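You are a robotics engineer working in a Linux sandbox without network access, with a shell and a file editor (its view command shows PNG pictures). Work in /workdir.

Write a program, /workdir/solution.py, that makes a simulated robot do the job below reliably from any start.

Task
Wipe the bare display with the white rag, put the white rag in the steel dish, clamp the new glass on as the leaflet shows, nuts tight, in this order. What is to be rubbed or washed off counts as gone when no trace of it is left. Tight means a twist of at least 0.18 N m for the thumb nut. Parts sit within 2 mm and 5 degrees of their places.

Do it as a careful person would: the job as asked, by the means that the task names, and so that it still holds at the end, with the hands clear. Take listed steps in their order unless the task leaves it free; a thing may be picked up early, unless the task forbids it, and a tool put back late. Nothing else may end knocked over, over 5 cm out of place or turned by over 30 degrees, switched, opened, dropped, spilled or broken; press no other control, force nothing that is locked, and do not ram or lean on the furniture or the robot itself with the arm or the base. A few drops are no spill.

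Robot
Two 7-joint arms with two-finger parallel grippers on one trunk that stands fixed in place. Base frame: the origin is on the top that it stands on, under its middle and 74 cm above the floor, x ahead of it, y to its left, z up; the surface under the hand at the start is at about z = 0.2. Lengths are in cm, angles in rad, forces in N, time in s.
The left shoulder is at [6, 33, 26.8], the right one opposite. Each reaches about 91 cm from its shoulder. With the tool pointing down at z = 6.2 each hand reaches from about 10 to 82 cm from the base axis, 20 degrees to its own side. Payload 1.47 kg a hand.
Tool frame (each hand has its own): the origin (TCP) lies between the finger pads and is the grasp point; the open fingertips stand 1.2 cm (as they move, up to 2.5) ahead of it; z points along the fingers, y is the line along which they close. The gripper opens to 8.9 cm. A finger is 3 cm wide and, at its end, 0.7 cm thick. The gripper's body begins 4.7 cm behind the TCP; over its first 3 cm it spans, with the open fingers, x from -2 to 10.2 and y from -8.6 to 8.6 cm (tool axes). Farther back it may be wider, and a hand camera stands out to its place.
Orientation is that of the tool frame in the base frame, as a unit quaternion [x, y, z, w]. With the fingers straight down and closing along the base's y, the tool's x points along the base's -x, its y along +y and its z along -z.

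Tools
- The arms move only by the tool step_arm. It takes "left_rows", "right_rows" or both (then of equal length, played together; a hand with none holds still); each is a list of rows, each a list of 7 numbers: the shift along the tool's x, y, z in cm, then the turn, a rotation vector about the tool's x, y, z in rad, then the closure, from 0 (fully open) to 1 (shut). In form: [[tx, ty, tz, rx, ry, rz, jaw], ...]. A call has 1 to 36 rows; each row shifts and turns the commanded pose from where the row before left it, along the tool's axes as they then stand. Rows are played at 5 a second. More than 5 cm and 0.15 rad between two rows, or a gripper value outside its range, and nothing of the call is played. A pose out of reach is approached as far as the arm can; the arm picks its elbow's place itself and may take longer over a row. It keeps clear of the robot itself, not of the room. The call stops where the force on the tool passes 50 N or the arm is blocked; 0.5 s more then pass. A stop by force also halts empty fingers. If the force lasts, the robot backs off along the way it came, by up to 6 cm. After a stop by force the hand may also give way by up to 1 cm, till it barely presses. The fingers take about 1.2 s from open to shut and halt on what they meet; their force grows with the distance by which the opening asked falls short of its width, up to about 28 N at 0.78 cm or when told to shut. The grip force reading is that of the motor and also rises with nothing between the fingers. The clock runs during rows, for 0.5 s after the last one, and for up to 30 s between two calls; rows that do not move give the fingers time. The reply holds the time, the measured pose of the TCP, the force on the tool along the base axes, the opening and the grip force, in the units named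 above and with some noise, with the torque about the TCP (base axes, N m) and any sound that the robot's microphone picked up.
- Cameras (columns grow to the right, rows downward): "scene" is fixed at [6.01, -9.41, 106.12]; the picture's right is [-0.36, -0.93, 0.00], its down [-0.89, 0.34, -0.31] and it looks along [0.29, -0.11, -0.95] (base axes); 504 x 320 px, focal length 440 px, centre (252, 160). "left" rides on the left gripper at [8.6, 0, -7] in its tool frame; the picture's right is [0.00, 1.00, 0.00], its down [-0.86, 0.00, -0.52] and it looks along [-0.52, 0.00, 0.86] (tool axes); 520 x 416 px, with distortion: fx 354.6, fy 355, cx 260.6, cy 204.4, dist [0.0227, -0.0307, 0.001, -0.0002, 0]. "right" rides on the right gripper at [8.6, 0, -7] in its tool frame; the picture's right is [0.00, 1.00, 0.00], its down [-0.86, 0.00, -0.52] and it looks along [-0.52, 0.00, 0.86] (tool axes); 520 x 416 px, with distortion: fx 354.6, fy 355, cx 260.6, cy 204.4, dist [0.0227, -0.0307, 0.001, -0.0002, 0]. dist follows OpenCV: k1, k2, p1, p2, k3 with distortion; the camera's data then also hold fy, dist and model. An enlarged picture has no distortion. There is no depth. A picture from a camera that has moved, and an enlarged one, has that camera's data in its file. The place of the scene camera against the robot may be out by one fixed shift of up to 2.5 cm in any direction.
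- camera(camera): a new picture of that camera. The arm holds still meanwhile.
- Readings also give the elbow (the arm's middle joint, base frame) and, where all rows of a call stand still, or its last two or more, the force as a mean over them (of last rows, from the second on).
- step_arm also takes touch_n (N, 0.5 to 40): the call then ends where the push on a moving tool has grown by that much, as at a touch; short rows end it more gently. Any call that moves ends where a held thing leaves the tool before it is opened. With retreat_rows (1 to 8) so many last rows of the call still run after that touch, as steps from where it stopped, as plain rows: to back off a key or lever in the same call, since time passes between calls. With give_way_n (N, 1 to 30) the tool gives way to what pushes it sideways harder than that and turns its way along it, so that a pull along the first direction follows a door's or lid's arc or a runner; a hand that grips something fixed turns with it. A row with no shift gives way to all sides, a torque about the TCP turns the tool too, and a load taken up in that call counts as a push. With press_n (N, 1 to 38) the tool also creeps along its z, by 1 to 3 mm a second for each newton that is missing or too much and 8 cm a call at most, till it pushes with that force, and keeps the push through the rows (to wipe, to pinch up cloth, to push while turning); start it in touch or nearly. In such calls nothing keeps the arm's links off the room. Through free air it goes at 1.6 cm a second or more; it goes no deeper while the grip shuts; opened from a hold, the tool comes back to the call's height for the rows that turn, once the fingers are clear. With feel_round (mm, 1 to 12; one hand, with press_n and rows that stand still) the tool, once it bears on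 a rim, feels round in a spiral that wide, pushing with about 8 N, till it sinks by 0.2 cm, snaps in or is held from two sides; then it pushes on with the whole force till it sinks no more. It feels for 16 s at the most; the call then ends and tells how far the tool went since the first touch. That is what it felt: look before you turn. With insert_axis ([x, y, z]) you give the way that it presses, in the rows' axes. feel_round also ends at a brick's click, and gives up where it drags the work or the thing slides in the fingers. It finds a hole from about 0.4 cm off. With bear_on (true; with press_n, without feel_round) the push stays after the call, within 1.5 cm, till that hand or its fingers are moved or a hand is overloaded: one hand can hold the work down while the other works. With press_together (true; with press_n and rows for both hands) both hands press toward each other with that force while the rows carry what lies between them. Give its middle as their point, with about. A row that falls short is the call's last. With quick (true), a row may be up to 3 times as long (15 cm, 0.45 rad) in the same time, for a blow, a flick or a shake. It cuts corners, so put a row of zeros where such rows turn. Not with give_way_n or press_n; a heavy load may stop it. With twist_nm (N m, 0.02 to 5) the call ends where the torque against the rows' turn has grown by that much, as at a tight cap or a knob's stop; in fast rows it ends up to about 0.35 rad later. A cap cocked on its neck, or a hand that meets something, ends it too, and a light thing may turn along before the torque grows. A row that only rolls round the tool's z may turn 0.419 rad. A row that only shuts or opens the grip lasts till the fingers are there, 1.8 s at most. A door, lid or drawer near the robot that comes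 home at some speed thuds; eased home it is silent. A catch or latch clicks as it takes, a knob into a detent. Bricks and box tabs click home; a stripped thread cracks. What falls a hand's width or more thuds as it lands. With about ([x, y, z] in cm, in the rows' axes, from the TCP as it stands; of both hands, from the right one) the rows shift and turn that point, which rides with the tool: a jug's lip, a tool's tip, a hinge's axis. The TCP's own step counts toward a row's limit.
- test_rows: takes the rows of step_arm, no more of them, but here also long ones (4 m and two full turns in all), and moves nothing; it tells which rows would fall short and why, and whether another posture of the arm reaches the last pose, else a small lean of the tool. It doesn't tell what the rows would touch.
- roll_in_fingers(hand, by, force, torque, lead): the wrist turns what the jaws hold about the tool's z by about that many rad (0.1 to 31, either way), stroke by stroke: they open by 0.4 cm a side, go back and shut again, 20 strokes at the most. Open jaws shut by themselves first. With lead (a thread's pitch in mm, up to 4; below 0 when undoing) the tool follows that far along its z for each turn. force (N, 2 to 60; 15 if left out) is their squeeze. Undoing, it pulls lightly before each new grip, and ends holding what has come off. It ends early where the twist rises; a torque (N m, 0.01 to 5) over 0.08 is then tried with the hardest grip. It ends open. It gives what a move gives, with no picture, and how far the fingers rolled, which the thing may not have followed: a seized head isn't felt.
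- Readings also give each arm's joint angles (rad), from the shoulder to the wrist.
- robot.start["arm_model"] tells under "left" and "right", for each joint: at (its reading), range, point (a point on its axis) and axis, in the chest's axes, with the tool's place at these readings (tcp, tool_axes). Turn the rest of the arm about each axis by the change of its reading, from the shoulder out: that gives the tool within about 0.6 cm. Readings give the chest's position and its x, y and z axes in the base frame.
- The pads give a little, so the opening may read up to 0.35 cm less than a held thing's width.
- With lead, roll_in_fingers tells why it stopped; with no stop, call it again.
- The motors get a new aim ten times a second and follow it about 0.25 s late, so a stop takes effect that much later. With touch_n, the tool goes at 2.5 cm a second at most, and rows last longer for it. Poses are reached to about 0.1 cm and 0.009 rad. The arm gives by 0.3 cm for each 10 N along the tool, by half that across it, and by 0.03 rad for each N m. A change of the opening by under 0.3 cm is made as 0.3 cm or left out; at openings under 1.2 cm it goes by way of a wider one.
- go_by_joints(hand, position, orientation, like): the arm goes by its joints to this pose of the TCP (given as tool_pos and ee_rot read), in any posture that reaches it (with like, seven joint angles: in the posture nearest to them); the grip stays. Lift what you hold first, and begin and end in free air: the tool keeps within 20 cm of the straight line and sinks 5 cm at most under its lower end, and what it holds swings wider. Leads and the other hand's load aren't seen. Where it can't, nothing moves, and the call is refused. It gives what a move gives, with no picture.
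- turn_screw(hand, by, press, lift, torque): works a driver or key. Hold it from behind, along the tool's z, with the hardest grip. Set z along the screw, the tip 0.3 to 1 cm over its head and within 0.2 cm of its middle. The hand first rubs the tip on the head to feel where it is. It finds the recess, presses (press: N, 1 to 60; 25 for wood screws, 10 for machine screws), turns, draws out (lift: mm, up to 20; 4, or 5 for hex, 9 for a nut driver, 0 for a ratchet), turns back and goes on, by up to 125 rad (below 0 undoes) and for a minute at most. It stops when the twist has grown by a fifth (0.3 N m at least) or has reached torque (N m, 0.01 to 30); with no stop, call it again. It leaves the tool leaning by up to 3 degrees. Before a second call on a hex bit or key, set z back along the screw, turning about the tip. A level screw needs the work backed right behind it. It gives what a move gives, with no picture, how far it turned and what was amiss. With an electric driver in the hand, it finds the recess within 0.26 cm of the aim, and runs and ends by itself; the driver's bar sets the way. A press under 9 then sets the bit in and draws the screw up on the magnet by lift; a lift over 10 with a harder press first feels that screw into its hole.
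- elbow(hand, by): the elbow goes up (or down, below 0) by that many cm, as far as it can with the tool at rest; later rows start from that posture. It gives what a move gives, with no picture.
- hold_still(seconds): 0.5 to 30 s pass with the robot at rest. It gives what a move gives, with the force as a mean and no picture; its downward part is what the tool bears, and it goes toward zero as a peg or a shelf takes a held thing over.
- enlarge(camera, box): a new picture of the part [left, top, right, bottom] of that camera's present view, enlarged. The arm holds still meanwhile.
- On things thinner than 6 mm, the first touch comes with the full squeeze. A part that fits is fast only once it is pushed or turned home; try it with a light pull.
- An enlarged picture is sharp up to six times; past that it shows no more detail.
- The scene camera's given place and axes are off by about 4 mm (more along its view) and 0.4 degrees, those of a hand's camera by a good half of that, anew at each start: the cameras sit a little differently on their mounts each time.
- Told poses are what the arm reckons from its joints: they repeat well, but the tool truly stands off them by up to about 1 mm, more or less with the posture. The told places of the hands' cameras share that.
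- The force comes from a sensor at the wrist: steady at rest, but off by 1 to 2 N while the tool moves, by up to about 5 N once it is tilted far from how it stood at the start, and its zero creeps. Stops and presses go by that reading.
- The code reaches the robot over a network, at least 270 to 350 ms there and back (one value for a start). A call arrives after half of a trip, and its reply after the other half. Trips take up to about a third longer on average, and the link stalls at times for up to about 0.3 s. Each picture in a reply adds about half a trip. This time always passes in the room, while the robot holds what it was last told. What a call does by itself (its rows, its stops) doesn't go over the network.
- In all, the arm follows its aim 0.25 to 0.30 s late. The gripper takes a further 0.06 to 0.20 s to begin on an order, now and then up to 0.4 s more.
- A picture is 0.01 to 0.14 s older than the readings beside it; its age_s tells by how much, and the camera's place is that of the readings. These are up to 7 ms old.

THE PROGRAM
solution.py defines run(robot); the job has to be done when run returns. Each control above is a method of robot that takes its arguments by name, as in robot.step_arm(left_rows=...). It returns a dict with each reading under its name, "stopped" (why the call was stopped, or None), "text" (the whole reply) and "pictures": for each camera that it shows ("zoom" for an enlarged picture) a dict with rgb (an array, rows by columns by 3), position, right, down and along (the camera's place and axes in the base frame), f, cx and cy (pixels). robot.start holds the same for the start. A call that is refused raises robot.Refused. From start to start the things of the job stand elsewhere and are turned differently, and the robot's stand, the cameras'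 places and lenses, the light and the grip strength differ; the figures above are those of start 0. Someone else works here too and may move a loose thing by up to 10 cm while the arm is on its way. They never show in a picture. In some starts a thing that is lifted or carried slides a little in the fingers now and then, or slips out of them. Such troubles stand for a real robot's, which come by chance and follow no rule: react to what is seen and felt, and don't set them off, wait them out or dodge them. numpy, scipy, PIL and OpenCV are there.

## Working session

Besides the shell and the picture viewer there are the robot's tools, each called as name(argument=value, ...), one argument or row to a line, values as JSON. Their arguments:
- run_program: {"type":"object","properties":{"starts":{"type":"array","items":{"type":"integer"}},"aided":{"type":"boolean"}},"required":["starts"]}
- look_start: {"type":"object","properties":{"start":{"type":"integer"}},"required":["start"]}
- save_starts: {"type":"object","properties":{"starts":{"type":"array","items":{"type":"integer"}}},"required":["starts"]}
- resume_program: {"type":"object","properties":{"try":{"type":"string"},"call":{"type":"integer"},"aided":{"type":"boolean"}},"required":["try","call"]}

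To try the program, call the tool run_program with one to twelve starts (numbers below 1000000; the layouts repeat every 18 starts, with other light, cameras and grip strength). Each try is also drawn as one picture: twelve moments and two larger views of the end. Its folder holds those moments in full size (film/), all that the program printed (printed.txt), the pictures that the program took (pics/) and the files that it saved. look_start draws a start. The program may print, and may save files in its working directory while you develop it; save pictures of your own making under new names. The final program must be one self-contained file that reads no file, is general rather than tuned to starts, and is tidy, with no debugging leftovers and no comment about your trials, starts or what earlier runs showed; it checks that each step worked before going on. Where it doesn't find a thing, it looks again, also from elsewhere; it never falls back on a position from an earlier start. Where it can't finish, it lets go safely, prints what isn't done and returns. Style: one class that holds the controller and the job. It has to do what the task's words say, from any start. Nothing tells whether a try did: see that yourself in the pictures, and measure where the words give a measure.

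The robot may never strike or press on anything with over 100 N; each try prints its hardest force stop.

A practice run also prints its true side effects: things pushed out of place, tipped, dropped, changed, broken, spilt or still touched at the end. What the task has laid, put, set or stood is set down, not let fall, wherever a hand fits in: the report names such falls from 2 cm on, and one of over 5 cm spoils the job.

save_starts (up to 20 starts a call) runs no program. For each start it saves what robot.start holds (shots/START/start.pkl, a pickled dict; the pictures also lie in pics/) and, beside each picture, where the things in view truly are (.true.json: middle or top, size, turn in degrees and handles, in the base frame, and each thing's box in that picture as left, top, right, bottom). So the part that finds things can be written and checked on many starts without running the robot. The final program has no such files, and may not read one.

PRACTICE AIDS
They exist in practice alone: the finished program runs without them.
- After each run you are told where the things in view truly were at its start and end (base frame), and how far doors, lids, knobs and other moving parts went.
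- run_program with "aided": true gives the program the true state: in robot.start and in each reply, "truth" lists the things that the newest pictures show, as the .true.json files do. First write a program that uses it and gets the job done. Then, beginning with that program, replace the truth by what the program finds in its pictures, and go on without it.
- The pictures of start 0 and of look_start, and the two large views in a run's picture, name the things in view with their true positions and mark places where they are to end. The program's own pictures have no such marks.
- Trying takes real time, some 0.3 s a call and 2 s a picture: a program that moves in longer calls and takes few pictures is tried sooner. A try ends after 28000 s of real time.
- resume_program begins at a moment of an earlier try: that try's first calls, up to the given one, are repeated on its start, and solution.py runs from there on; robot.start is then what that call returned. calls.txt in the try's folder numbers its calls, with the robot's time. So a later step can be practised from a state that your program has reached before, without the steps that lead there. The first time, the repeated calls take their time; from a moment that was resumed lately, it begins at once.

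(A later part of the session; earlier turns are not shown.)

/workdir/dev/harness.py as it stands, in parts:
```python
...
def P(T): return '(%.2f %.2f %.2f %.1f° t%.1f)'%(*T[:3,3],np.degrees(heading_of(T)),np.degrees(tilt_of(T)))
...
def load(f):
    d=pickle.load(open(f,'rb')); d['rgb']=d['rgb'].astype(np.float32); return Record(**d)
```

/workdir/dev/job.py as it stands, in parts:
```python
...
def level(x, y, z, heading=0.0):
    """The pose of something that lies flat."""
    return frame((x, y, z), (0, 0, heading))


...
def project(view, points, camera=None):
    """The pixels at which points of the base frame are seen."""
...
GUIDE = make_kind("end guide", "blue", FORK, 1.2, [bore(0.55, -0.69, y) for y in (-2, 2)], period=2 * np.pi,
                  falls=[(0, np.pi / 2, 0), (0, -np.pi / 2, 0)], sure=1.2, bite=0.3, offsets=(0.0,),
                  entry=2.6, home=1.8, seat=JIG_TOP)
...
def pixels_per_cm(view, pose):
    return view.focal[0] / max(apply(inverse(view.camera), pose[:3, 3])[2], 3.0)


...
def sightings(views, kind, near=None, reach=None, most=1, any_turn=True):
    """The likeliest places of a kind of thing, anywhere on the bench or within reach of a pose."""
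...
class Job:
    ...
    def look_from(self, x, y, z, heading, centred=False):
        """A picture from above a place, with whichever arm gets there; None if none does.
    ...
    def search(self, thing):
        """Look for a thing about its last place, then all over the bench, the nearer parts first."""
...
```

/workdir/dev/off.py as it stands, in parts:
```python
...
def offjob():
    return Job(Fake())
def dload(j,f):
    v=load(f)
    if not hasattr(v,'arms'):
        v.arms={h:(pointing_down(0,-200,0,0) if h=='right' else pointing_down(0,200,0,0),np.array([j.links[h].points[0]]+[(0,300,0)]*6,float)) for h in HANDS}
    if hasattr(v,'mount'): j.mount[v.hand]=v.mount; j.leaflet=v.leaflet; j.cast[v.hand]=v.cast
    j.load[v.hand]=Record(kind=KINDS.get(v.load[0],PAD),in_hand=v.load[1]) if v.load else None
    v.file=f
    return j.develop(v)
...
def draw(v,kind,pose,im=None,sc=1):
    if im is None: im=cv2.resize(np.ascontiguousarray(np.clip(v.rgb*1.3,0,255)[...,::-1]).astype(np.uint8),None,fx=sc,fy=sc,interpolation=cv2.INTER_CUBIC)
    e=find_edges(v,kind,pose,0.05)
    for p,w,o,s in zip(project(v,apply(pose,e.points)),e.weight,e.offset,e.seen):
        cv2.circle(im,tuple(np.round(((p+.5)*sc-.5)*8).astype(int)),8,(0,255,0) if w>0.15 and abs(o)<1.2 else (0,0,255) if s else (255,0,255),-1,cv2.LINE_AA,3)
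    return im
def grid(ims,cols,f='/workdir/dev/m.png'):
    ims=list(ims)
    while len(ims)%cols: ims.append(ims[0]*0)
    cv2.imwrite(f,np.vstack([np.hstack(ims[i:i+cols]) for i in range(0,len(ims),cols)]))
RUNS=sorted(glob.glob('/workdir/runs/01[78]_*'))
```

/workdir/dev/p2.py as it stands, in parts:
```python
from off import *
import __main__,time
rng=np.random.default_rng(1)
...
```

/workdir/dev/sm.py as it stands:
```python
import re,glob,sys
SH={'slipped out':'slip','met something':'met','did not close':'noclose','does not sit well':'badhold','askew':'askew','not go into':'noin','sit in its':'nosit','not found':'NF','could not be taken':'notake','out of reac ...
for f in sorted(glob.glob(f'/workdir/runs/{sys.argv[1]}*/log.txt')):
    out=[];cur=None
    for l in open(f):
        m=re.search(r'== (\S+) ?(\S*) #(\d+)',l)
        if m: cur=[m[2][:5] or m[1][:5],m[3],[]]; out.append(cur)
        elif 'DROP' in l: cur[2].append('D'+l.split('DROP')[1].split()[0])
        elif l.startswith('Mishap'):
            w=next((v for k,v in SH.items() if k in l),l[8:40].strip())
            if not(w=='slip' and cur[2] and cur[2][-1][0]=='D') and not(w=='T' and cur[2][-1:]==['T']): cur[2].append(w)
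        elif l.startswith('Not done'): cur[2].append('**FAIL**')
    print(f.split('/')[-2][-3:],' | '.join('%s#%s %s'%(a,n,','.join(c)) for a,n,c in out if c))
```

run_program(
  starts=[432,433,434,435,436,437,438,439,440,441,442,443],
  aided=true,
)

```text
start 432: the program ran to its end; ended at 1514 s after 587 calls; force stops 0; side effects: none; picture: runs/035_start432/film.png
truly, at the start (base frame, cm): white rag middle [38.9, -31.3, 1.5], its own corners [[40.6, -28.7, 2.2], [41.4, -29.4, 1.6], [41.2, -29.4, 1.0], [39.9, -29.1, 0.5]], 31% lying open; bare display middle [25.2, -6.4, 1.5], turned -3.0 degrees; dish top [41.5, -19.8, 0.6], turned -90.0 degrees; end guide middle [29.3, -68.9, 0.7], turned 98.0 degrees; cover glass middle [25.8, 4.6, 1.4], turned -3.0 degrees; silicone pad middle [39.5, -45.8, 0.6], turned 40.0 degrees; pressure plate middle [19.2, -51.3, 0.6], turned 13.0 degrees; nylon washer middle [39.6, -36.8, 0.5], turned -12.0 degrees; nylon washer middle [34.6, -54.9, 0.5], turned 113.0 degrees; thumb nut middle [47.2, -4.2, 0.9], turned 62.0 degrees; thumb nut middle [42.7, 9.1, 0.9], turned -75.0 degrees; steel dish middle [41.5, -19.8, 1.3], turned -90.0 degrees; glass rest middle [25.6, -0.4, 0.8], turned -93.0 degrees; leaflet middle [61.4, -36.8, 13.5], turned -101.0 degrees; stock carton middle [65.1, 26.4, 7.5], turned 3.0 degrees; stock carton middle [65.3, 26.7, 4.5], turned 0.0 degrees
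truly, at the end (base frame, cm): white rag middle [39.7, -21.8, 1.6], its own corners [[39.1, -15.5, 1.7], [37.8, -23.3, 0.8], [40.2, -28.0, 3.0], [45.1, -19.7, 1.6]], 84% lying open; bare display middle [43.2, 3.2, 0.5], turned -45.0 degrees; dish top [41.0, -20.0, 0.6], turned -92.0 degrees; cover glass middle [42.5, 3.6, 0.3], turned -54.0 degrees; pressure plate middle [19.2, -51.3, 0.6], turned 13.0 degrees; thumb nut middle [28.0, -15.4, 5.5], turned 171.0 degrees
Mishap: the end guide was not found.
Mishap: time.
Not done
The job is done.

start 433: the program ran to its end; ended at 627 s after 265 calls; force stops 0; side effects: none; picture: runs/035_start433/film.png
truly, at the start (base frame, cm): white rag middle [38.9, -26.3, 1.5], its own corners [[40.6, -23.7, 2.2], [41.4, -24.4, 1.6], [41.2, -24.4, 1.0], [39.9, -24.1, 0.5]], 31% lying open; bare display middle [27.8, 4.2, 1.5], turned -7.0 degrees; dish top [41.5, -14.8, 0.6], turned -90.0 degrees; end guide middle [29.5, -52.3, 0.8], turned -50.0 degrees; cover glass middle [29.2, 15.1, 1.4], turned -7.0 degrees; silicone pad middle [44.2, -38.4, 0.6], turned -108.0 degrees; pressure plate middle [19.9, -42.7, 0.6], turned -97.0 degrees; nylon washer middle [52.5, -52.1, 0.5], turned 175.0 degrees; nylon washer middle [36.6, -57.0, 0.5], turned 56.0 degrees; thumb nut middle [40.3, 7.3, 0.9], turned -169.0 degrees; thumb nut middle [45.6, -4.8, 0.9], turned -149.0 degrees; steel dish middle [41.5, -14.8, 1.3], turned -90.0 degrees; glass rest middle [28.6, 10.1, 0.8], turned -97.0 degrees; leaflet middle [64.0, -27.3, 13.5], turned -98.0 degrees
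truly, at the end (base frame, cm): white rag middle [28.7, 2.6, 2.1], its own corners [[30.3, 7.2, 2.4], [30.6, 5.6, 3.8], [31.2, -1.4, 1.7], [31.7, -0.3, 1.7]], 56% lying open; bare display middle [27.8, 4.2, 1.5], turned -7.0 degrees; dish top [41.6, -14.8, 0.6], turned -90.0 degrees; end guide middle [29.5, -52.3, 0.8], turned -50.0 degrees; cover glass middle [29.2, 15.1, 1.4], turned -7.0 degrees; silicone pad middle [44.2, -38.4, 0.6], turned -108.0 degrees; pressure plate middle [19.9, -42.7, 0.6], turned -97.0 degrees; nylon washer middle [52.5, -52.1, 0.5], turned 175.0 degrees; nylon washer middle [36.6, -57.0, 0.5], turned 56.0 degrees; thumb nut middle [28.0, -10.4, 5.5], turned -137.0 degrees; thumb nut middle [28.0, -29.6, 5.5], turned 67.0 degrees; glass rest middle [28.6, 10.1, 0.8], turned -97.0 degrees
Not done
Not done
The job is done.

start 434: the program ran to its end; ended at 1144 s after 513 calls; force stops 0; side effects: none; picture: runs/035_start434/film.png
truly, at the start (base frame, cm): white rag middle [38.9, -26.4, 1.5], its own corners [[40.5, -23.7, 2.2], [41.4, -24.4, 1.6], [41.2, -24.4, 1.0], [39.9, -24.1, 0.5]], 31% lying open; bare display middle [35.2, -1.9, 1.5], turned 10.0 degrees; dish top [43.8, -14.9, 0.6], turned 91.0 degrees; end guide middle [33.5, -56.5, 0.8], turned -88.0 degrees; cover glass middle [33.2, 8.9, 1.4], turned 10.0 degrees; silicone pad middle [37.1, -40.1, 0.6], turned -91.0 degrees; pressure plate middle [21.6, -49.5, 0.6], turned -107.0 degrees; nylon washer middle [35.1, -49.5, 0.5], turned 21.0 degrees; nylon washer middle [49.0, -32.2, 0.5], turned 99.0 degrees; thumb nut middle [46.5, -4.2, 0.9], turned 55.0 degrees; thumb nut middle [20.2, -12.3, 0.9], turned 162.0 degrees; glass rest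 middle [34.1, 4.0, 0.8], turned -80.0 degrees; steel dish middle [43.8, -14.9, 1.3], turned 91.0 degrees; leaflet middle [65.0, -17.6, 13.5], turned -95.0 degrees
truly, at the end (base frame, cm): white rag middle [35.1, -17.5, 2.5], its own corners [[36.7, -17.5, 4.4], [37.5, -16.6, 1.9], [35.0, -13.4, 3.7], [33.3, -14.0, 3.8]], 33% lying open; bare display middle [35.2, -1.9, 1.5], turned 10.0 degrees; dish top [43.8, -14.9, 0.6], turned 91.0 degrees; end guide middle [33.5, -56.5, 0.8], turned -88.0 degrees; cover glass middle [33.2, 8.9, 1.4], turned 10.0 degrees; silicone pad middle [37.1, -40.1, 0.6], turned -91.0 degrees; pressure plate middle [21.6, -49.5, 0.6], turned -107.0 degrees; nylon washer middle [35.1, -49.5, 0.5], turned 21.0 degrees; nylon washer middle [49.0, -32.2, 0.5], turned 99.0 degrees; thumb nut middle [28.0, -10.4, 5.5], turned -170.0 degrees; stock carton middle [65.1, 31.4, 7.5], turned 3.0 degrees; stock carton middle [65.3, 31.7, 4.5], turned 0.0 degrees
Not done
Not done
The job is done.

start 435: the program ran to its end; ended at 498 s after 217 calls; force stops 0; side effects: none; picture: runs/035_start435/film.png
truly, at the start (base frame, cm): white rag middle [38.9, -26.3, 1.5], its own corners [[40.6, -23.7, 2.2], [41.4, -24.4, 1.6], [41.2, -24.4, 1.0], [39.9, -24.1, 0.5]], 31% lying open; bare display middle [30.9, 2.0, 1.5], turned 15.0 degrees; dish top [42.5, -16.5, 0.6], turned 175.0 degrees; end guide middle [31.0, -55.4, 0.8], turned -175.0 degrees; cover glass middle [28.0, 12.6, 1.4], turned 15.0 degrees; silicone pad middle [35.2, -41.1, 0.6], turned -68.0 degrees; pressure plate middle [21.7, -45.0, 0.6], turned -90.0 degrees; nylon washer middle [42.0, -7.1, 0.5], turned -74.0 degrees; nylon washer middle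 [47.0, -25.6, 0.5], turned -15.0 degrees; thumb nut middle [45.0, -35.9, 0.9], turned 165.0 degrees; thumb nut middle [46.1, 0.9, 0.9], turned -15.0 degrees; steel dish middle [42.5, -16.5, 1.3], turned 175.0 degrees; leaflet middle [63.2, -24.7, 13.5], turned -83.0 degrees; glass rest middle [29.3, 7.8, 0.8], turned -75.0 degrees
truly, at the end (base frame, cm): white rag middle [42.1, -16.7, 2.1], its own corners [[40.0, -15.7, 2.5], [40.6, -14.3, 1.9], [38.7, -16.3, 1.6], [38.9, -18.0, 1.1]], 35% lying open; bare display middle [30.9, 2.0, 1.5], turned 15.0 degrees; dish top [42.5, -16.5, 0.6], turned 175.0 degrees; cover glass middle [28.0, 12.6, 1.4], turned 15.0 degrees; silicone pad middle [35.2, -41.1, 0.6], turned -68.0 degrees; pressure plate middle [21.7, -45.0, 0.6], turned -90.0 degrees; nylon washer middle [42.0, -7.1, 0.5], turned -74.0 degrees; nylon washer middle [47.0, -25.6, 0.5], turned -15.0 degrees; thumb nut middle [28.0, -29.6, 5.5], turned 129.0 degrees; thumb nut middle [28.0, -10.4, 5.5], turned -158.0 degrees; stock carton middle [65.1, 31.4, 7.5], turned 3.0 degrees; stock carton middle [65.3, 31.7, 4.5], turned 0.0 degrees
The job is done.

start 436: the program ran to its end; ended at 1167 s after 481 calls; force stops 0; side effects: none; picture: runs/035_start436/film.png
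truly, at the start (base frame, cm): white rag middle [38.9, -31.3, 1.5], its own corners [[40.6, -28.7, 2.2], [41.4, -29.4, 1.6], [41.2, -29.4, 1.0], [39.9, -29.1, 0.5]], 31% lying open; bare display middle [20.9, -7.5, 1.5], turned -4.0 degrees; dish top [41.5, -19.8, 0.6], turned -90.0 degrees; end guide middle [42.7, -59.5, 0.8], turned -178.0 degrees; cover glass middle [21.8, 3.4, 1.4], turned -4.0 degrees; silicone pad middle [40.4, -43.2, 0.6], turned 169.0 degrees; pressure plate middle [20.1, -56.4, 0.6], turned 10.0 degrees; nylon washer middle [26.3, -67.6, 0.5], turned -171.0 degrees; nylon washer middle [45.2, -67.3, 0.5], turned 40.0 degrees; thumb nut middle [19.1, -19.7, 0.7], turned 140.0 degrees; thumb nut middle [41.8, 7.6, 0.9], turned 42.0 degrees; leaflet middle [62.8, -18.5, 13.5], turned -90.0 degrees; steel dish middle [41.5, -19.8, 1.3], turned -90.0 degrees; glass rest middle [21.4, -1.6, 0.8], turned -94.0 degrees; stock carton middle [65.1, 26.4, 7.5], turned 3.0 degrees; stock carton middle [65.3, 26.7, 4.5], turned 0.0 degrees
truly, at the end (base frame, cm): white rag middle [32.4, -0.5, 1.7], its own corners [[36.6, -1.7, 1.6], [36.8, -1.1, 2.1], [30.3, -4.0, 3.0], [29.4, -3.7, 2.5]], 53% lying open; bare display middle [22.1, -4.0, 0.4], turned 73.0 degrees; dish top [41.8, -19.8, 0.6], turned -90.0 degrees; end guide middle [42.7, -59.5, 0.8], turned -178.0 degrees; cover glass middle [11.2, 2.7, 0.1], turned 95.0 degrees; silicone pad middle [40.4, -43.2, 0.6], turned 169.0 degrees; pressure plate middle [20.1, -56.4, 0.6], turned 10.0 degrees; nylon washer middle [26.3, -67.6, 0.5], turned -171.0 degrees; thumb nut middle [28.0, -34.6, 5.5], turned 68.0 degrees; thumb nut middle [40.6, -30.3, 0.9], turned 68.0 degrees
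Not done
Not done
Not done
The job is done.

start 437: the program ran to its end; ended at 733 s after 317 calls; force stops 0; side effects: none; picture: runs/035_start437/film.png
truly, at the start (base frame, cm): white rag middle [38.9, -26.3, 1.5], its own corners [[40.6, -23.7, 2.2], [41.4, -24.4, 1.6], [41.2, -24.4, 1.0], [39.9, -24.1, 0.5]], 31% lying open; bare display middle [23.1, -2.0, 1.5], turned -16.0 degrees; dish top [42.9, -11.6, 0.6], turned 78.0 degrees; end guide middle [48.1, -54.6, 0.8], turned 160.0 degrees; cover glass middle [26.1, 8.6, 1.4], turned -16.0 degrees; silicone pad middle [37.7, -39.7, 0.6], turned -85.0 degrees; pressure plate middle [19.5, -45.9, 0.6], turned -97.0 degrees; nylon washer middle [45.0, -24.9, 0.5], turned 22.0 degrees; nylon washer middle [35.7, -64.8, 0.3], turned -153.0 degrees; thumb nut middle [26.2, 20.7, 0.9], turned -111.0 degrees; thumb nut middle [39.9, 11.8, 0.9], turned -20.0 degrees; leaflet middle [63.4, -11.7, 13.5], turned -83.0 degrees; steel dish middle [42.9, -11.6, 1.3], turned 78.0 degrees; glass rest middle [24.7, 3.8, 0.8], turned -106.0 degrees
truly, at the end (base frame, cm): white rag middle [43.9, -8.5, 1.8], its own corners [[46.2, -6.7, 4.0], [45.8, -7.4, 4.5], [45.8, -12.6, 1.5], [46.3, -11.6, 1.0]], 44% lying open; bare display middle [23.1, -2.0, 1.5], turned -16.0 degrees; dish top [42.9, -11.6, 0.6], turned 78.0 degrees; end guide middle [48.1, -54.6, 0.8], turned 160.0 degrees; cover glass middle [26.1, 8.6, 1.4], turned -16.0 degrees; silicone pad middle [37.7, -39.7, 0.6], turned -85.0 degrees; pressure plate middle [19.5, -45.9, 0.6], turned -97.0 degrees; nylon washer middle [45.0, -24.9, 0.5], turned 22.0 degrees; thumb nut middle [28.0, -10.4, 5.5], turned -157.0 degrees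; thumb nut middle [28.0, -29.6, 5.5], turned -112.0 degrees
Not done
The job is done.

start 438: the program ran to its end; ended at 580 s after 241 calls; force stops 0; side effects: none; picture: runs/035_start438/film.png
truly, at the start (base frame, cm): white rag middle [33.9, -31.4, 1.5], its own corners [[35.5, -28.7, 2.2], [36.4, -29.4, 1.6], [36.2, -29.4, 1.0], [34.9, -29.1, 0.5]], 31% lying open; bare display middle [17.1, -1.6, 1.5], turned 1.0 degrees; dish top [36.5, -19.8, 0.6], turned -90.0 degrees; end guide middle [42.0, -62.2, 0.8], turned -79.0 degrees; cover glass middle [16.9, 9.4, 1.4], turned 1.0 degrees; silicone pad middle [24.5, -44.9, 0.6], turned -82.0 degrees; pressure plate middle [15.4, -61.6, 0.6], turned -177.0 degrees; nylon washer middle [47.0, -44.5, 0.5], turned -71.0 degrees; nylon washer middle [33.1, -43.6, 0.5], turned 71.0 degrees; thumb nut middle [32.8, -3.9, 0.9], turned 105.0 degrees; thumb nut middle [27.8, 0.9, 0.9], turned 0.0 degrees; leaflet middle [57.5, -16.5, 13.5], turned -85.0 degrees; steel dish middle [36.5, -19.8, 1.3], turned -90.0 degrees; stock carton middle [60.1, 26.4, 7.5], turned 3.0 degrees; stock carton middle [60.3, 26.7, 4.5], turned 0.0 degrees; glass rest middle [17.0, 4.4, 0.8], turned -89.0 degrees
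truly, at the end (base frame, cm): white rag middle [26.7, -26.4, 2.1], its own corners [[22.1, -24.7, 2.6], [23.6, -24.6, 4.0], [30.4, -23.5, 1.4], [29.5, -23.3, 1.3]], 56% lying open; bare display middle [17.1, -1.6, 1.5], turned 1.0 degrees; dish top [36.5, -19.8, 0.6], turned -90.0 degrees; end guide middle [42.0, -62.2, 0.8], turned -79.0 degrees; cover glass middle [16.9, 9.4, 1.4], turned 1.0 degrees; silicone pad middle [24.5, -44.9, 0.6], turned -82.0 degrees; pressure plate middle [15.4, -61.6, 0.6], turned -177.0 degrees; thumb nut middle [23.0, -34.6, 5.5], turned -52.0 degrees; thumb nut middle [23.0, -15.4, 5.5], turned -113.0 degrees; stock carton middle [60.1, 26.4, 7.5], turned 3.0 degrees; stock carton middle [60.3, 26.7, 4.5], turned 0.0 degrees; stock carton middle [60.5, 27.0, 1.5], turned -2.0 degrees; steel dish middle [36.5, -19.8, 1.3], turned -90.0 degrees
Not done
Not done
The job is done.

start 439: the program ran to its end; ended at 536 s after 223 calls; force stops 0; side effects: none; picture: runs/035_start439/film.png
truly, at the start (base frame, cm): white rag middle [38.9, -21.4, 1.5], its own corners [[40.6, -18.7, 2.2], [41.4, -19.4, 1.6], [41.2, -19.4, 1.0], [39.9, -19.1, 0.5]], 31% lying open; bare display middle [29.6, 9.2, 1.5], turned 23.0 degrees; dish top [41.5, -9.8, 0.6], turned -90.0 degrees; end guide middle [23.1, -55.1, 0.8], turned -136.0 degrees; cover glass middle [25.2, 19.3, 1.4], turned 23.0 degrees; silicone pad middle [38.8, -32.7, 0.6], turned -115.0 degrees; pressure plate middle [19.7, -34.1, 0.6], turned -88.0 degrees; nylon washer middle [44.5, -44.9, 0.5], turned 93.0 degrees; nylon washer middle [31.8, -49.5, 0.5], turned -41.0 degrees; thumb nut middle [33.5, 0.3, 0.9], turned 75.0 degrees; thumb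 nut middle [42.0, 7.1, 0.9], turned 33.0 degrees; leaflet middle [65.3, -14.0, 13.5], turned -94.0 degrees; steel dish middle [41.5, -9.8, 1.3], turned -90.0 degrees; stock carton middle [65.1, 36.4, 7.5], turned 3.0 degrees; glass rest middle [27.2, 14.7, 0.8], turned -67.0 degrees; stock carton middle [65.3, 36.7, 4.5], turned 0.0 degrees
truly, at the end (base frame, cm): white rag middle [31.0, 9.3, 2.2], its own corners [[30.8, 14.2, 2.3], [31.3, 13.1, 3.6], [35.0, 6.9, 1.9], [34.9, 7.7, 1.7]], 57% lying open; bare display middle [29.6, 9.2, 1.5], turned 23.0 degrees; dish top [41.5, -9.8, 0.6], turned -90.0 degrees; end guide middle [23.1, -55.1, 0.8], turned -136.0 degrees; cover glass middle [25.2, 19.3, 1.4], turned 23.0 degrees; silicone pad middle [38.8, -32.7, 0.6], turned -115.0 degrees; pressure plate middle [19.7, -34.1, 0.6], turned -88.0 degrees; nylon washer middle [44.5, -44.9, 0.5], turned 93.0 degrees; thumb nut middle [28.0, -24.6, 5.5], turned 113.0 degrees; thumb nut middle [28.0, -5.4, 5.5], turned -83.0 degrees; glass rest middle [27.2, 14.7, 0.8], turned -67.0 degrees; stock carton middle [65.1, 36.4, 7.5], turned 3.0 degrees; stock carton middle [65.3, 36.7, 4.5], turned 0.0 degrees; stock carton middle [65.5, 37.0, 1.5], turned -2.0 degrees
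Not done
Not done
The job is done.

start 440: the program ran to its end; ended at 486 s after 223 calls; force stops 0; side effects: none; picture: runs/035_start440/film.png
truly, at the start (base frame, cm): white rag middle [38.9, -26.3, 1.5], its own corners [[40.6, -23.7, 2.2], [41.4, -24.4, 1.6], [41.2, -24.4, 1.0], [39.9, -24.1, 0.5]], 31% lying open; bare display middle [24.1, -0.9, 1.5], turned -14.0 degrees; dish top [42.5, -8.4, 0.6], turned -179.0 degrees; end guide middle [44.4, -33.3, 0.8], turned 25.0 degrees; cover glass middle [26.8, 9.8, 1.4], turned -14.0 degrees; silicone pad middle [40.2, -44.1, 0.6], turned -22.0 degrees; pressure plate middle [19.6, -54.9, 0.6], turned -121.0 degrees; nylon washer middle [38.1, -60.6, 0.5], turned 148.0 degrees; nylon washer middle [32.7, -52.2, 0.5], turned -69.0 degrees; thumb nut middle [20.1, -14.6, 0.9], turned 91.0 degrees; thumb nut middle [40.5, 4.5, 0.9], turned 125.0 degrees; leaflet middle [64.2, -18.0, 13.5], turned -98.0 degrees; steel dish middle [42.5, -8.4, 1.3], turned -179.0 degrees; glass rest middle [25.6, 4.9, 0.8], turned -104.0 degrees; stock carton middle [65.1, 31.4, 7.5], turned 3.0 degrees; stock carton middle [65.3, 31.7, 4.5], turned 0.0 degrees
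truly, at the end (base frame, cm): white rag middle [42.7, -8.0, 1.3], its own corners [[45.2, -4.0, 1.0], [44.9, -4.3, 1.7], [45.0, -11.9, 1.7], [45.1, -11.6, 1.0]], 57% lying open; bare display middle [24.1, -0.9, 1.5], turned -15.0 degrees; dish top [42.5, -8.4, 0.6], turned -179.0 degrees; end guide middle [44.4, -33.3, 0.8], turned 25.0 degrees; cover glass middle [26.8, 9.8, 1.4], turned -14.0 degrees; silicone pad middle [40.2, -44.1, 0.6], turned -22.0 degrees; pressure plate middle [19.6, -54.9, 0.6], turned -121.0 degrees; thumb nut middle [28.0, -29.6, 5.5], turned 112.0 degrees; thumb nut middle [28.0, -10.4, 5.5], turned 33.0 degrees; stock carton middle [65.1, 31.4, 7.5], turned 3.0 degrees; stock carton middle [65.3, 31.7, 4.5], turned 0.0 degrees
Not done
The job is done.

start 441: the program ran to its end; ended at 656 s after 288 calls; force stops 0; side effects: none; picture: runs/035_start441/film.png
truly, at the start (base frame, cm): white rag middle [38.9, -31.4, 1.5], its own corners [[40.5, -28.7, 2.2], [41.4, -29.4, 1.6], [41.2, -29.4, 1.0], [39.9, -29.1, 0.5]], 31% lying open; bare display middle [23.6, -3.2, 1.5], turned 10.0 degrees; dish top [39.6, -18.7, 0.6], turned -80.0 degrees; end guide middle [42.3, -67.3, 0.8], turned 36.0 degrees; cover glass middle [21.6, 7.6, 1.4], turned 10.0 degrees; silicone pad middle [39.8, -43.8, 0.6], turned -94.0 degrees; pressure plate middle [28.7, -59.0, 0.6], turned 88.0 degrees; nylon washer middle [53.3, -44.5, 0.5], turned -148.0 degrees; thumb nut middle [34.4, -3.4, 0.9], turned 92.0 degrees; thumb nut middle [38.9, -5.5, 0.9], turned -86.0 degrees; leaflet middle [63.9, -17.6, 13.5], turned -96.0 degrees; steel dish middle [39.6, -18.7, 1.3], turned -80.0 degrees; glass rest middle [22.5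, 2.7, 0.8], turned -80.0 degrees; stock carton middle [65.1, 26.4, 7.5], turned 3.0 degrees; stock carton middle [65.3, 26.7, 4.5], turned 0.0 degrees
truly, at the end (base frame, cm): white rag middle [41.2, -20.4, 1.5], its own corners [[38.8, -24.4, 1.4], [38.7, -24.0, 1.9], [38.6, -16.6, 1.8], [39.1, -16.9, 1.1]], 50% lying open; bare display middle [23.6, -3.2, 1.5], turned 10.0 degrees; dish top [39.6, -18.7, 0.6], turned -80.0 degrees; cover glass middle [21.6, 7.6, 1.4], turned 10.0 degrees; silicone pad middle [39.7, -43.8, 0.5], turned -94.0 degrees; thumb nut middle [28.0, -15.4, 5.5], turned -135.0 degrees; thumb nut middle [28.0, -34.6, 5.5], turned 22.0 degrees
The job is done.

start 442: the program ran to its end; ended at 580 s after 251 calls; force stops 0; side effects: none; picture: runs/035_start442/film.png
truly, at the start (base frame, cm): white rag middle [38.9, -26.3, 1.5], its own corners [[40.6, -23.7, 2.2], [41.4, -24.4, 1.6], [41.2, -24.4, 1.0], [39.9, -24.1, 0.5]], 31% lying open; bare display middle [27.9, 0.8, 1.5], turned 24.0 degrees; dish top [41.5, -14.8, 0.6], turned -90.0 degrees; end guide middle [41.0, -42.4, 0.8], turned -4.0 degrees; cover glass middle [23.4, 10.8, 1.4], turned 24.0 degrees; silicone pad middle [32.8, -41.3, 0.6], turned -96.0 degrees; pressure plate middle [22.6, -53.2, 0.6], turned 103.0 degrees; nylon washer middle [49.6, -32.9, 0.5], turned -119.0 degrees; nylon washer middle [31.8, -57.8, 0.5], turned -159.0 degrees; thumb nut middle [43.4, 9.8, 0.9], turned -111.0 degrees; thumb nut middle [40.5, -2.2, 0.9], turned 111.0 degrees; steel dish middle [41.5, -14.8, 1.3], turned -90.0 degrees; leaflet middle [65.1, -22.6, 13.5], turned -93.0 degrees; glass rest middle [25.5, 6.3, 0.8], turned -66.0 degrees
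truly, at the end (base frame, cm): white rag middle [40.7, -15.9, 1.3], its own corners [[44.2, -12.9, 1.6], [43.5, -12.9, 2.2], [42.0, -19.7, 1.6], [42.4, -20.1, 0.9]], 55% lying open; bare display middle [27.9, 0.8, 1.5], turned 24.0 degrees; dish top [41.5, -14.8, 0.6], turned -90.0 degrees; end guide middle [41.0, -42.4, 0.8], turned -4.0 degrees; cover glass middle [23.4, 10.8, 1.4], turned 24.0 degrees; silicone pad middle [32.8, -41.3, 0.6], turned -96.0 degrees; pressure plate middle [22.6, -53.2, 0.6], turned 103.0 degrees; nylon washer middle [49.6, -32.9, 0.5], turned -119.0 degrees; nylon washer middle [31.8, -57.8, 0.5], turned -159.0 degrees; thumb nut middle [28.0, -10.4, 5.5], turned -157.0 degrees; thumb nut middle [28.0, -29.6, 5.5], turned -158.0 degrees; stock carton middle [65.1, 31.4, 7.5], turned 3.0 degrees; stock carton middle [65.3, 31.7, 4.5], turned 0.0 degrees
The job is done.

start 443: the program ran to its end; ended at 772 s after 315 calls; force stops 0; side effects: none; picture: runs/035_start443/film.png
truly, at the start (base frame, cm): white rag middle [38.9, -26.3, 1.5], its own corners [[40.6, -23.7, 2.2], [41.4, -24.4, 1.6], [41.2, -24.4, 1.0], [39.9, -24.1, 0.5]], 31% lying open; bare display middle [20.2, 2.6, 1.5], turned -13.0 degrees; dish top [41.5, -14.8, 0.6], turned -90.0 degrees; end guide middle [35.1, -59.5, 0.8], turned -66.0 degrees; cover glass middle [22.6, 13.3, 1.4], turned -13.0 degrees; silicone pad middle [45.2, -41.6, 0.6], turned 129.0 degrees; pressure plate middle [19.6, -58.3, 0.6], turned 133.0 degrees; nylon washer middle [21.1, -38.6, 0.5], turned 57.0 degrees; nylon washer middle [48.1, -56.0, 0.5], turned 157.0 degrees; thumb nut middle [36.7, 17.2, 0.9], turned 102.0 degrees; thumb nut middle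 [22.1, -6.9, 0.9], turned -56.0 degrees; steel dish middle [41.5, -14.8, 1.3], turned -90.0 degrees; leaflet middle [64.3, -27.4, 13.5], turned -88.0 degrees; glass rest middle [21.5, 8.5, 0.8], turned -103.0 degrees
truly, at the end (base frame, cm): white rag middle [41.6, -14.8, 1.3], its own corners [[37.6, -12.4, 1.0], [37.9, -12.7, 1.8], [45.5, -12.4, 1.7], [45.1, -12.2, 1.0]], 57% lying open; bare display middle [20.2, 2.5, 1.5], turned -13.0 degrees; dish top [42.1, -14.8, 0.6], turned -87.0 degrees; end guide middle [35.1, -59.5, 0.8], turned -66.0 degrees; cover glass middle [22.7, 13.3, 1.4], turned -13.0 degrees; silicone pad middle [45.2, -41.6, 0.6], turned 129.0 degrees; pressure plate middle [19.6, -58.3, 0.6], turned 133.0 degrees; nylon washer middle [48.1, -56.0, 0.5], turned 157.0 degrees; thumb nut middle [28.0, -10.4, 5.5], turned -99.0 degrees; thumb nut middle [36.0, -18.4, 1.1], turned -154.0 degrees; stock carton middle [65.1, 31.4, 7.5], turned 3.0 degrees; stock carton middle [65.3, 31.7, 4.5], turned 0.0 degrees
Not done
The job is done.
```

```bash
cd /workdir; head -50 runs/035_start432/log.txt | cut -c1-190; python3 dev/sm.py 035 | cut -c1-330
```

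```text
[   0.0|    0] == survey #0
[  33.9|   39]   survey 4 jig True (28.16 -24.98 1.36 89.7° t0.3) 0.83+1.00/1.00  
[  33.9|   41]   survey 4 dish True (41.65 -19.48 0.21 90.1° t0.4) 0.77+0.63/1.00  
[  33.9|   41]   survey 4 rag True (39.20 -31.90 0.20 90.0° t0.0) 0.97+0.90/1.00 [18] 
[  33.9|   47]   survey 4 display True (24.92 -6.25 1.25 -2.5° t0.6) 0.71+0.87/1.00  
[  33.9|   49]   survey 4 glass True (25.59 4.66 1.18 177.2° t0.5) 0.80+0.99/1.00  
[  33.9|   51]   survey 4 end guide False None 0.67+0.49/1.00  
[  33.9|   52]   survey 4 pad True (39.70 -45.84 0.14 39.9° t0.2) 0.89+1.00/1.00 0.55+0.54/1.00  
[  33.9|   56]   survey 4 pressure plate True (19.39 -51.23 0.14 13.1° t1.1) 0.84+0.98/1.00  
[  33.9|   56]   survey 4 washer True (34.71 -54.93 0.18 0.0° t0.0) 0.84+0.79/1.00 0.79+0.75/1.00  
[  33.9|   56]   survey 4 washer True (39.68 -36.85 0.21 0.0° t0.0) 0.84+0.79/1.00 0.79+0.75/1.00 0.46+0.19/1.00  
[  33.9|   56]   survey 4 nut True (42.34 9.37 0.24 0.0° t0.1) 0.86+0.69/1.00  
[  33.9|   56]   survey 4 nut True (46.83 -3.95 0.21 0.0° t0.1) 0.85+0.71/1.00 0.86+0.69/1.00  
Mishap: the end guide was not found.
[ 181.8|  238]   survey 24 jig True (28.16 -25.01 1.35 89.7° t0.3) 0.82+1.00/1.00  
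[ 181.8|  238]   survey 24 dish True (41.67 -19.47 0.21 89.8° t0.2) 0.77+0.62/1.00  
[ 181.8|  238]   survey 24 rag True (39.20 -31.90 0.20 90.0° t0.0) 0.98+0.88/1.00 [18] 
[ 181.8|  241]   survey 24 display True (24.93 -6.23 1.24 -2.5° t0.7) 0.72+0.89/1.00  
[ 181.8|  242]   survey 24 glass True (25.58 4.68 1.21 177.3° t0.6) 0.82+0.98/1.00  
[ 181.8|  243]   survey 24 end guide False None 0.67+0.47/1.00  
[ 181.8|  243]   survey 24 pad True (39.66 -45.86 0.14 39.9° t0.2) 0.90+1.00/1.00 0.56+0.54/1.00  
[ 181.8|  245]   survey 24 pressure plate True (19.34 -51.23 0.13 13.0° t1.1) 0.85+1.00/1.00  
[ 181.8|  245]   survey 24 washer True (34.67 -54.95 0.18 0.0° t0.0) 0.87+0.83/1.00 0.79+0.79/1.00  
[ 181.8|  245]   survey 24 washer True (39.67 -36.90 0.18 0.0° t0.0) 0.87+0.83/1.00 0.79+0.79/1.00 0.46+0.12/1.00  
[ 181.8|  245]   survey 24 nut True (42.33 9.36 0.24 0.0° t0.1) 0.86+0.69/1.00  
[ 181.8|  245]   survey 24 nut True (46.85 -3.94 0.21 0.0° t0.1) 0.85+0.71/1.00 0.86+0.69/1.00  
Mishap: time.
[ 213.4|  280]   survey 28 jig True (28.15 -24.94 1.37 89.8° t0.3) 0.84+1.00/1.00  
[ 213.4|  281]   survey 28 dish True (41.67 -19.42 0.21 90.2° t0.4) 0.77+0.63/1.00  
[ 213.4|  281]   survey 28 rag True (39.10 -31.80 0.20 90.0° t0.0) 0.98+0.90/1.00 [18] 
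[ 213.4|  284]   survey 28 display True (24.91 -6.19 1.24 -2.6° t0.7) 0.71+0.86/1.00  
[ 213.4|  284]   survey 28 glass True (25.59 4.68 1.20 177.4° t0.6) 0.83+0.99/1.00  
[ 213.4|  285]   survey 28 end guide True (29.41 -68.70 0.22 -76.6° t0.2) 0.67+0.56/1.00  
[ 213.4|  286]   survey 28 pad True (39.70 -45.87 0.14 39.9° t0.2) 0.89+1.00/1.00 0.55+0.54/1.00  
[ 213.4|  288]   survey 28 pressure plate True (19.39 -51.23 0.14 13.0° t1.1) 0.85+0.98/1.00  
[ 213.4|  288]   survey 28 washer True (34.70 -54.94 0.18 0.0° t0.0) 0.85+0.79/1.00 0.80+0.77/1.00  
[ 213.4|  288]   survey 28 washer True (39.67 -36.82 0.20 0.0° t0.0) 0.85+0.79/1.00 0.80+0.77/1.00 0.47+0.12/1.00  
[ 213.4|  288]   survey 28 nut True (42.34 9.37 0.24 0.0° t0.1) 0.87+0.69/1.00  
[ 213.4|  288]   survey 28 nut True (46.84 -3.89 0.21 0.0° t0.0) 0.85+0.71/1.00 0.87+0.69/1.00  
[ 213.4|  288]   leaflet (52.25 -35.50 0.00 -101.0° t0.0)
[ 213.4|  288] == measure_jig #1
[ 235.2|  313]   jig (28.08 -25.05 0.00 89.8° t0.0) [-0.16  0.01 -0.1 ] [0.02 0.11 0.01]
[ 235.2|  313] == measure_jig #2
[ 256.8|  338]   jig (27.90 -25.00 0.00 90.2° t0.0) [-0.1   0.07 -0.24] [-0.06 -0.06 -0.03]
[ 256.8|  338] == wipe_display #3
[ 267.6|  348]   confirm 36 rag True (38.86 -31.94 0.20 90.0° t0.0) 0.99+0.89/1.00 [21] TRUE [38.9, -31.3] None yNone tNone
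[ 267.6|  348]   take ('right', 'folded') (39.10 -31.80 3.28 60.0° t0.0) open 6.8 merit 3.90 off 0.0  
[ 278.6|  366]   grip 1.16 21.1 (38.82 -31.96 3.32 60.1° t0.1) [-0.6, -0.1, 2.1]
[ 280.3|  377]   DROP 0 0.0 (38.87 -31.95 9.79 60.1° t0.1)
[ 290.1|  429]   confirm 38 display True (25.37 -6.33 1.18 -3.6° t0.8) 0.62+0.99/0.68  TRUE [25.2, -6.4] [1.3, 1.6] y-3.0 t0
432 surve#0 NF,T | wipe_#3 D0,D8,NF | stow_#4 the rag does not lie in the dish,OOR,met,T,**FAIL** | nut#12 D0.6,met | nut#13 D0.6
433 wipe_#3 D4,D8,OOR,OOR,OOR,OOR,OOR,**FAIL** | stow_#4 OOR,OOR,OOR,OOR,OOR,OOR,**FAIL** | nut#12 D0.6 | nut#13 D1.0
434 wipe_#3 D0,NF,NF,NF,NF,T,**FAIL** | stow_#4 NF,NF,T,**FAIL** | nut#12 D0.6 | nut#13 D0.0
435 wipe_#3 D0 | stow_#4 D13 | nut#12 D0.0 | nut#13 D1.0
436 wipe_#3 D1,D9,OOR,OOR,too little of the rag stands out,noclose,noclose,**FAIL** | stow_#4 met,met,met,met,met,nogo,**FAIL** | nut#12 noclose,D0.3 | nut#13 D0.6,T,**FAIL**
437 wipe_#3 D4 | stow_#4 D12,the fingertips did not meet the,the fingertips did not meet the,the fingertips did not meet the,the fingertips did not meet the,the fingertips did not meet the,**FAIL** | nut#12 D0.3 | nut#13 D1.0
438 wipe_#3 D0,OOR,OOR,OOR,OOR,OOR,**FAIL** | stow_#4 OOR,OOR,OOR,OOR,OOR,OOR,**FAIL** | nut#12 D0.0 | nut#13 D0.0
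439 wipe_#3 D1,OOR,OOR,OOR,OOR,OOR,**FAIL** | stow_#4 OOR,OOR,OOR,OOR,OOR,OOR,**FAIL** | nut#12 D0.3,noclose | nut#13 D0.0
440 wipe_#3 D1,OOR,met,OOR,OOR,too little of the rag stands out,**FAIL** | nut#12 D1.0 | nut#13 D0.0
441 wipe_#3 D2,D9 | nut#12 D0.0 | nut#13 D1.0
442 wipe_#3 D4 | nut#12 D0.0 | nut#13 D0.0
443 wipe_#3 D4,nogo,nogo,nogo,D10,too little of the rag stands out | nut#12 nogo,nogo,D0.6,OOR,OOR,OOR,**FAIL** | nut#13 D0.6,noclose
```

```bash
cd /workdir/dev && cat > m13.py <<'E'
from off import *
import re
j=offjob(); ims=[]
def ragviews(pat='035_*'):
  for d in sorted(glob.glob('/workdir/runs/'+pat)):
    L=open(d+'/log.txt').read().split('\n'); times=[float(l[1:l.index('|')]) for l in L if re.search(r'DROP \d+ ',l)]
    F=[(f,pickle.load(open(f,'rb'))) for f in sorted(glob.glob(d+'/v*look_from.pkl'))]
    for t in times:
        fs=[f for f,x in F if x['time']>t][:2]
        yield d[-3:],[dload(j,f) for f in fs]
if __name__=='__main__':
  for run,V in ragviews():
    v=V[-1]; T=[t for t in v.now if t['name']=='white rag']
    if not T: print(run,'norag'); continue
    c=project(v,np.array(T[0]['centre'],float)); r=9*pixels_per_cm(v,level(*T[0]['centre']))
    im=cv2.resize(cv2.getRectSubPix(np.clip(v.rgb*1.2,0,255)[...,::-1].astype(np.uint8),(int(2*r),)*2,tuple(map(float,c))),(200,200),interpolation=cv2.INTER_AREA)
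    m=cv2.resize(cv2.getRectSubPix((v.colours['cloth']*255).astype(np.uint8),(int(2*r),)*2,tuple(map(float,c))),(200,200))
    cv2.putText(im,run+'/'+v.file.split('/v')[-1][:3],(3,14),0,0.5,(0,255,255),1); ims+= [im,np.dstack([m]*3)]
  grid(ims,8)
E
python3 m13.py; python3 - <<'E'
from off import *
j=offjob(); ims=[]
for f in sorted(glob.glob('/workdir/runs/035_start432/v0[012]*'))[:20]:
    v=dload(j,f); T=level(29.3,-68.9,0.1,np.radians(-82)); c=project(v,T[:3,3])
    if 0<c[0]<520 and 0<c[1]<416:
        s=sightings([v],GUIDE,most=3); print(f[-24:],P(v.tool),c,[(P(x.pose),round(x.score,2),round(x.support,2)) for x in s[:1]])
        for im in (draw(v,GUIDE,s[0].pose,sc=3),cv2.resize(np.dstack([v.colours['blue']*255]*3).astype(np.uint8),None,fx=3,fy=3)): ims.append(cv2.getRectSubPix(im,(330,330),tuple(map(float,c*3))))
grid(ims,4,'/workdir/dev/m2.png')
E
```

```text
003_survey_look_from.pkl (35.01 -45.99 32.01 90.1° t0.1) [219.4  251.12] [('(29.36 -68.33 0.18 -82.1° t0.1)', 0.69, np.float64(0.49))]
004_survey_look_from.pkl (35.00 -21.97 32.03 89.8° t0.3) [227.84 359.08] [('(29.31 -69.10 0.22 -81.8° t0.5)', 0.61, np.float64(0.89))]
009_survey_look_from.pkl (35.02 -45.97 32.04 90.0° t0.2) [219.43 251.88] [('(29.35 -68.33 0.18 -82.6° t0.1)', 0.69, np.float64(0.47))]
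011_survey_look_from.pkl (35.00 -22.02 31.96 90.2° t0.2) [225.44 360.61] [('(29.33 -69.11 0.22 -81.4° t0.5)', 0.62, np.float64(0.9))]
013_survey_look_from.pkl (29.95 -62.04 26.01 90.0° t0.4) [252.09 166.05] [('(29.42 -68.94 0.18 -82.5° t0.4)', 0.87, np.float64(0.95))]
014_survey_look_from.pkl (29.98 -62.03 25.97 -90.2° t0.2) [269.02  15.34] [('(29.30 -69.16 0.14 -82.3° t0.4)', 0.89, np.float64(1.0))]
015_survey_look_from.pkl (43.96 -58.00 27.95 90.0° t0.2) [128.98 189.79] [('(29.49 -68.84 0.20 -82.1° t0.8)', 0.79, np.float64(0.98))]
```

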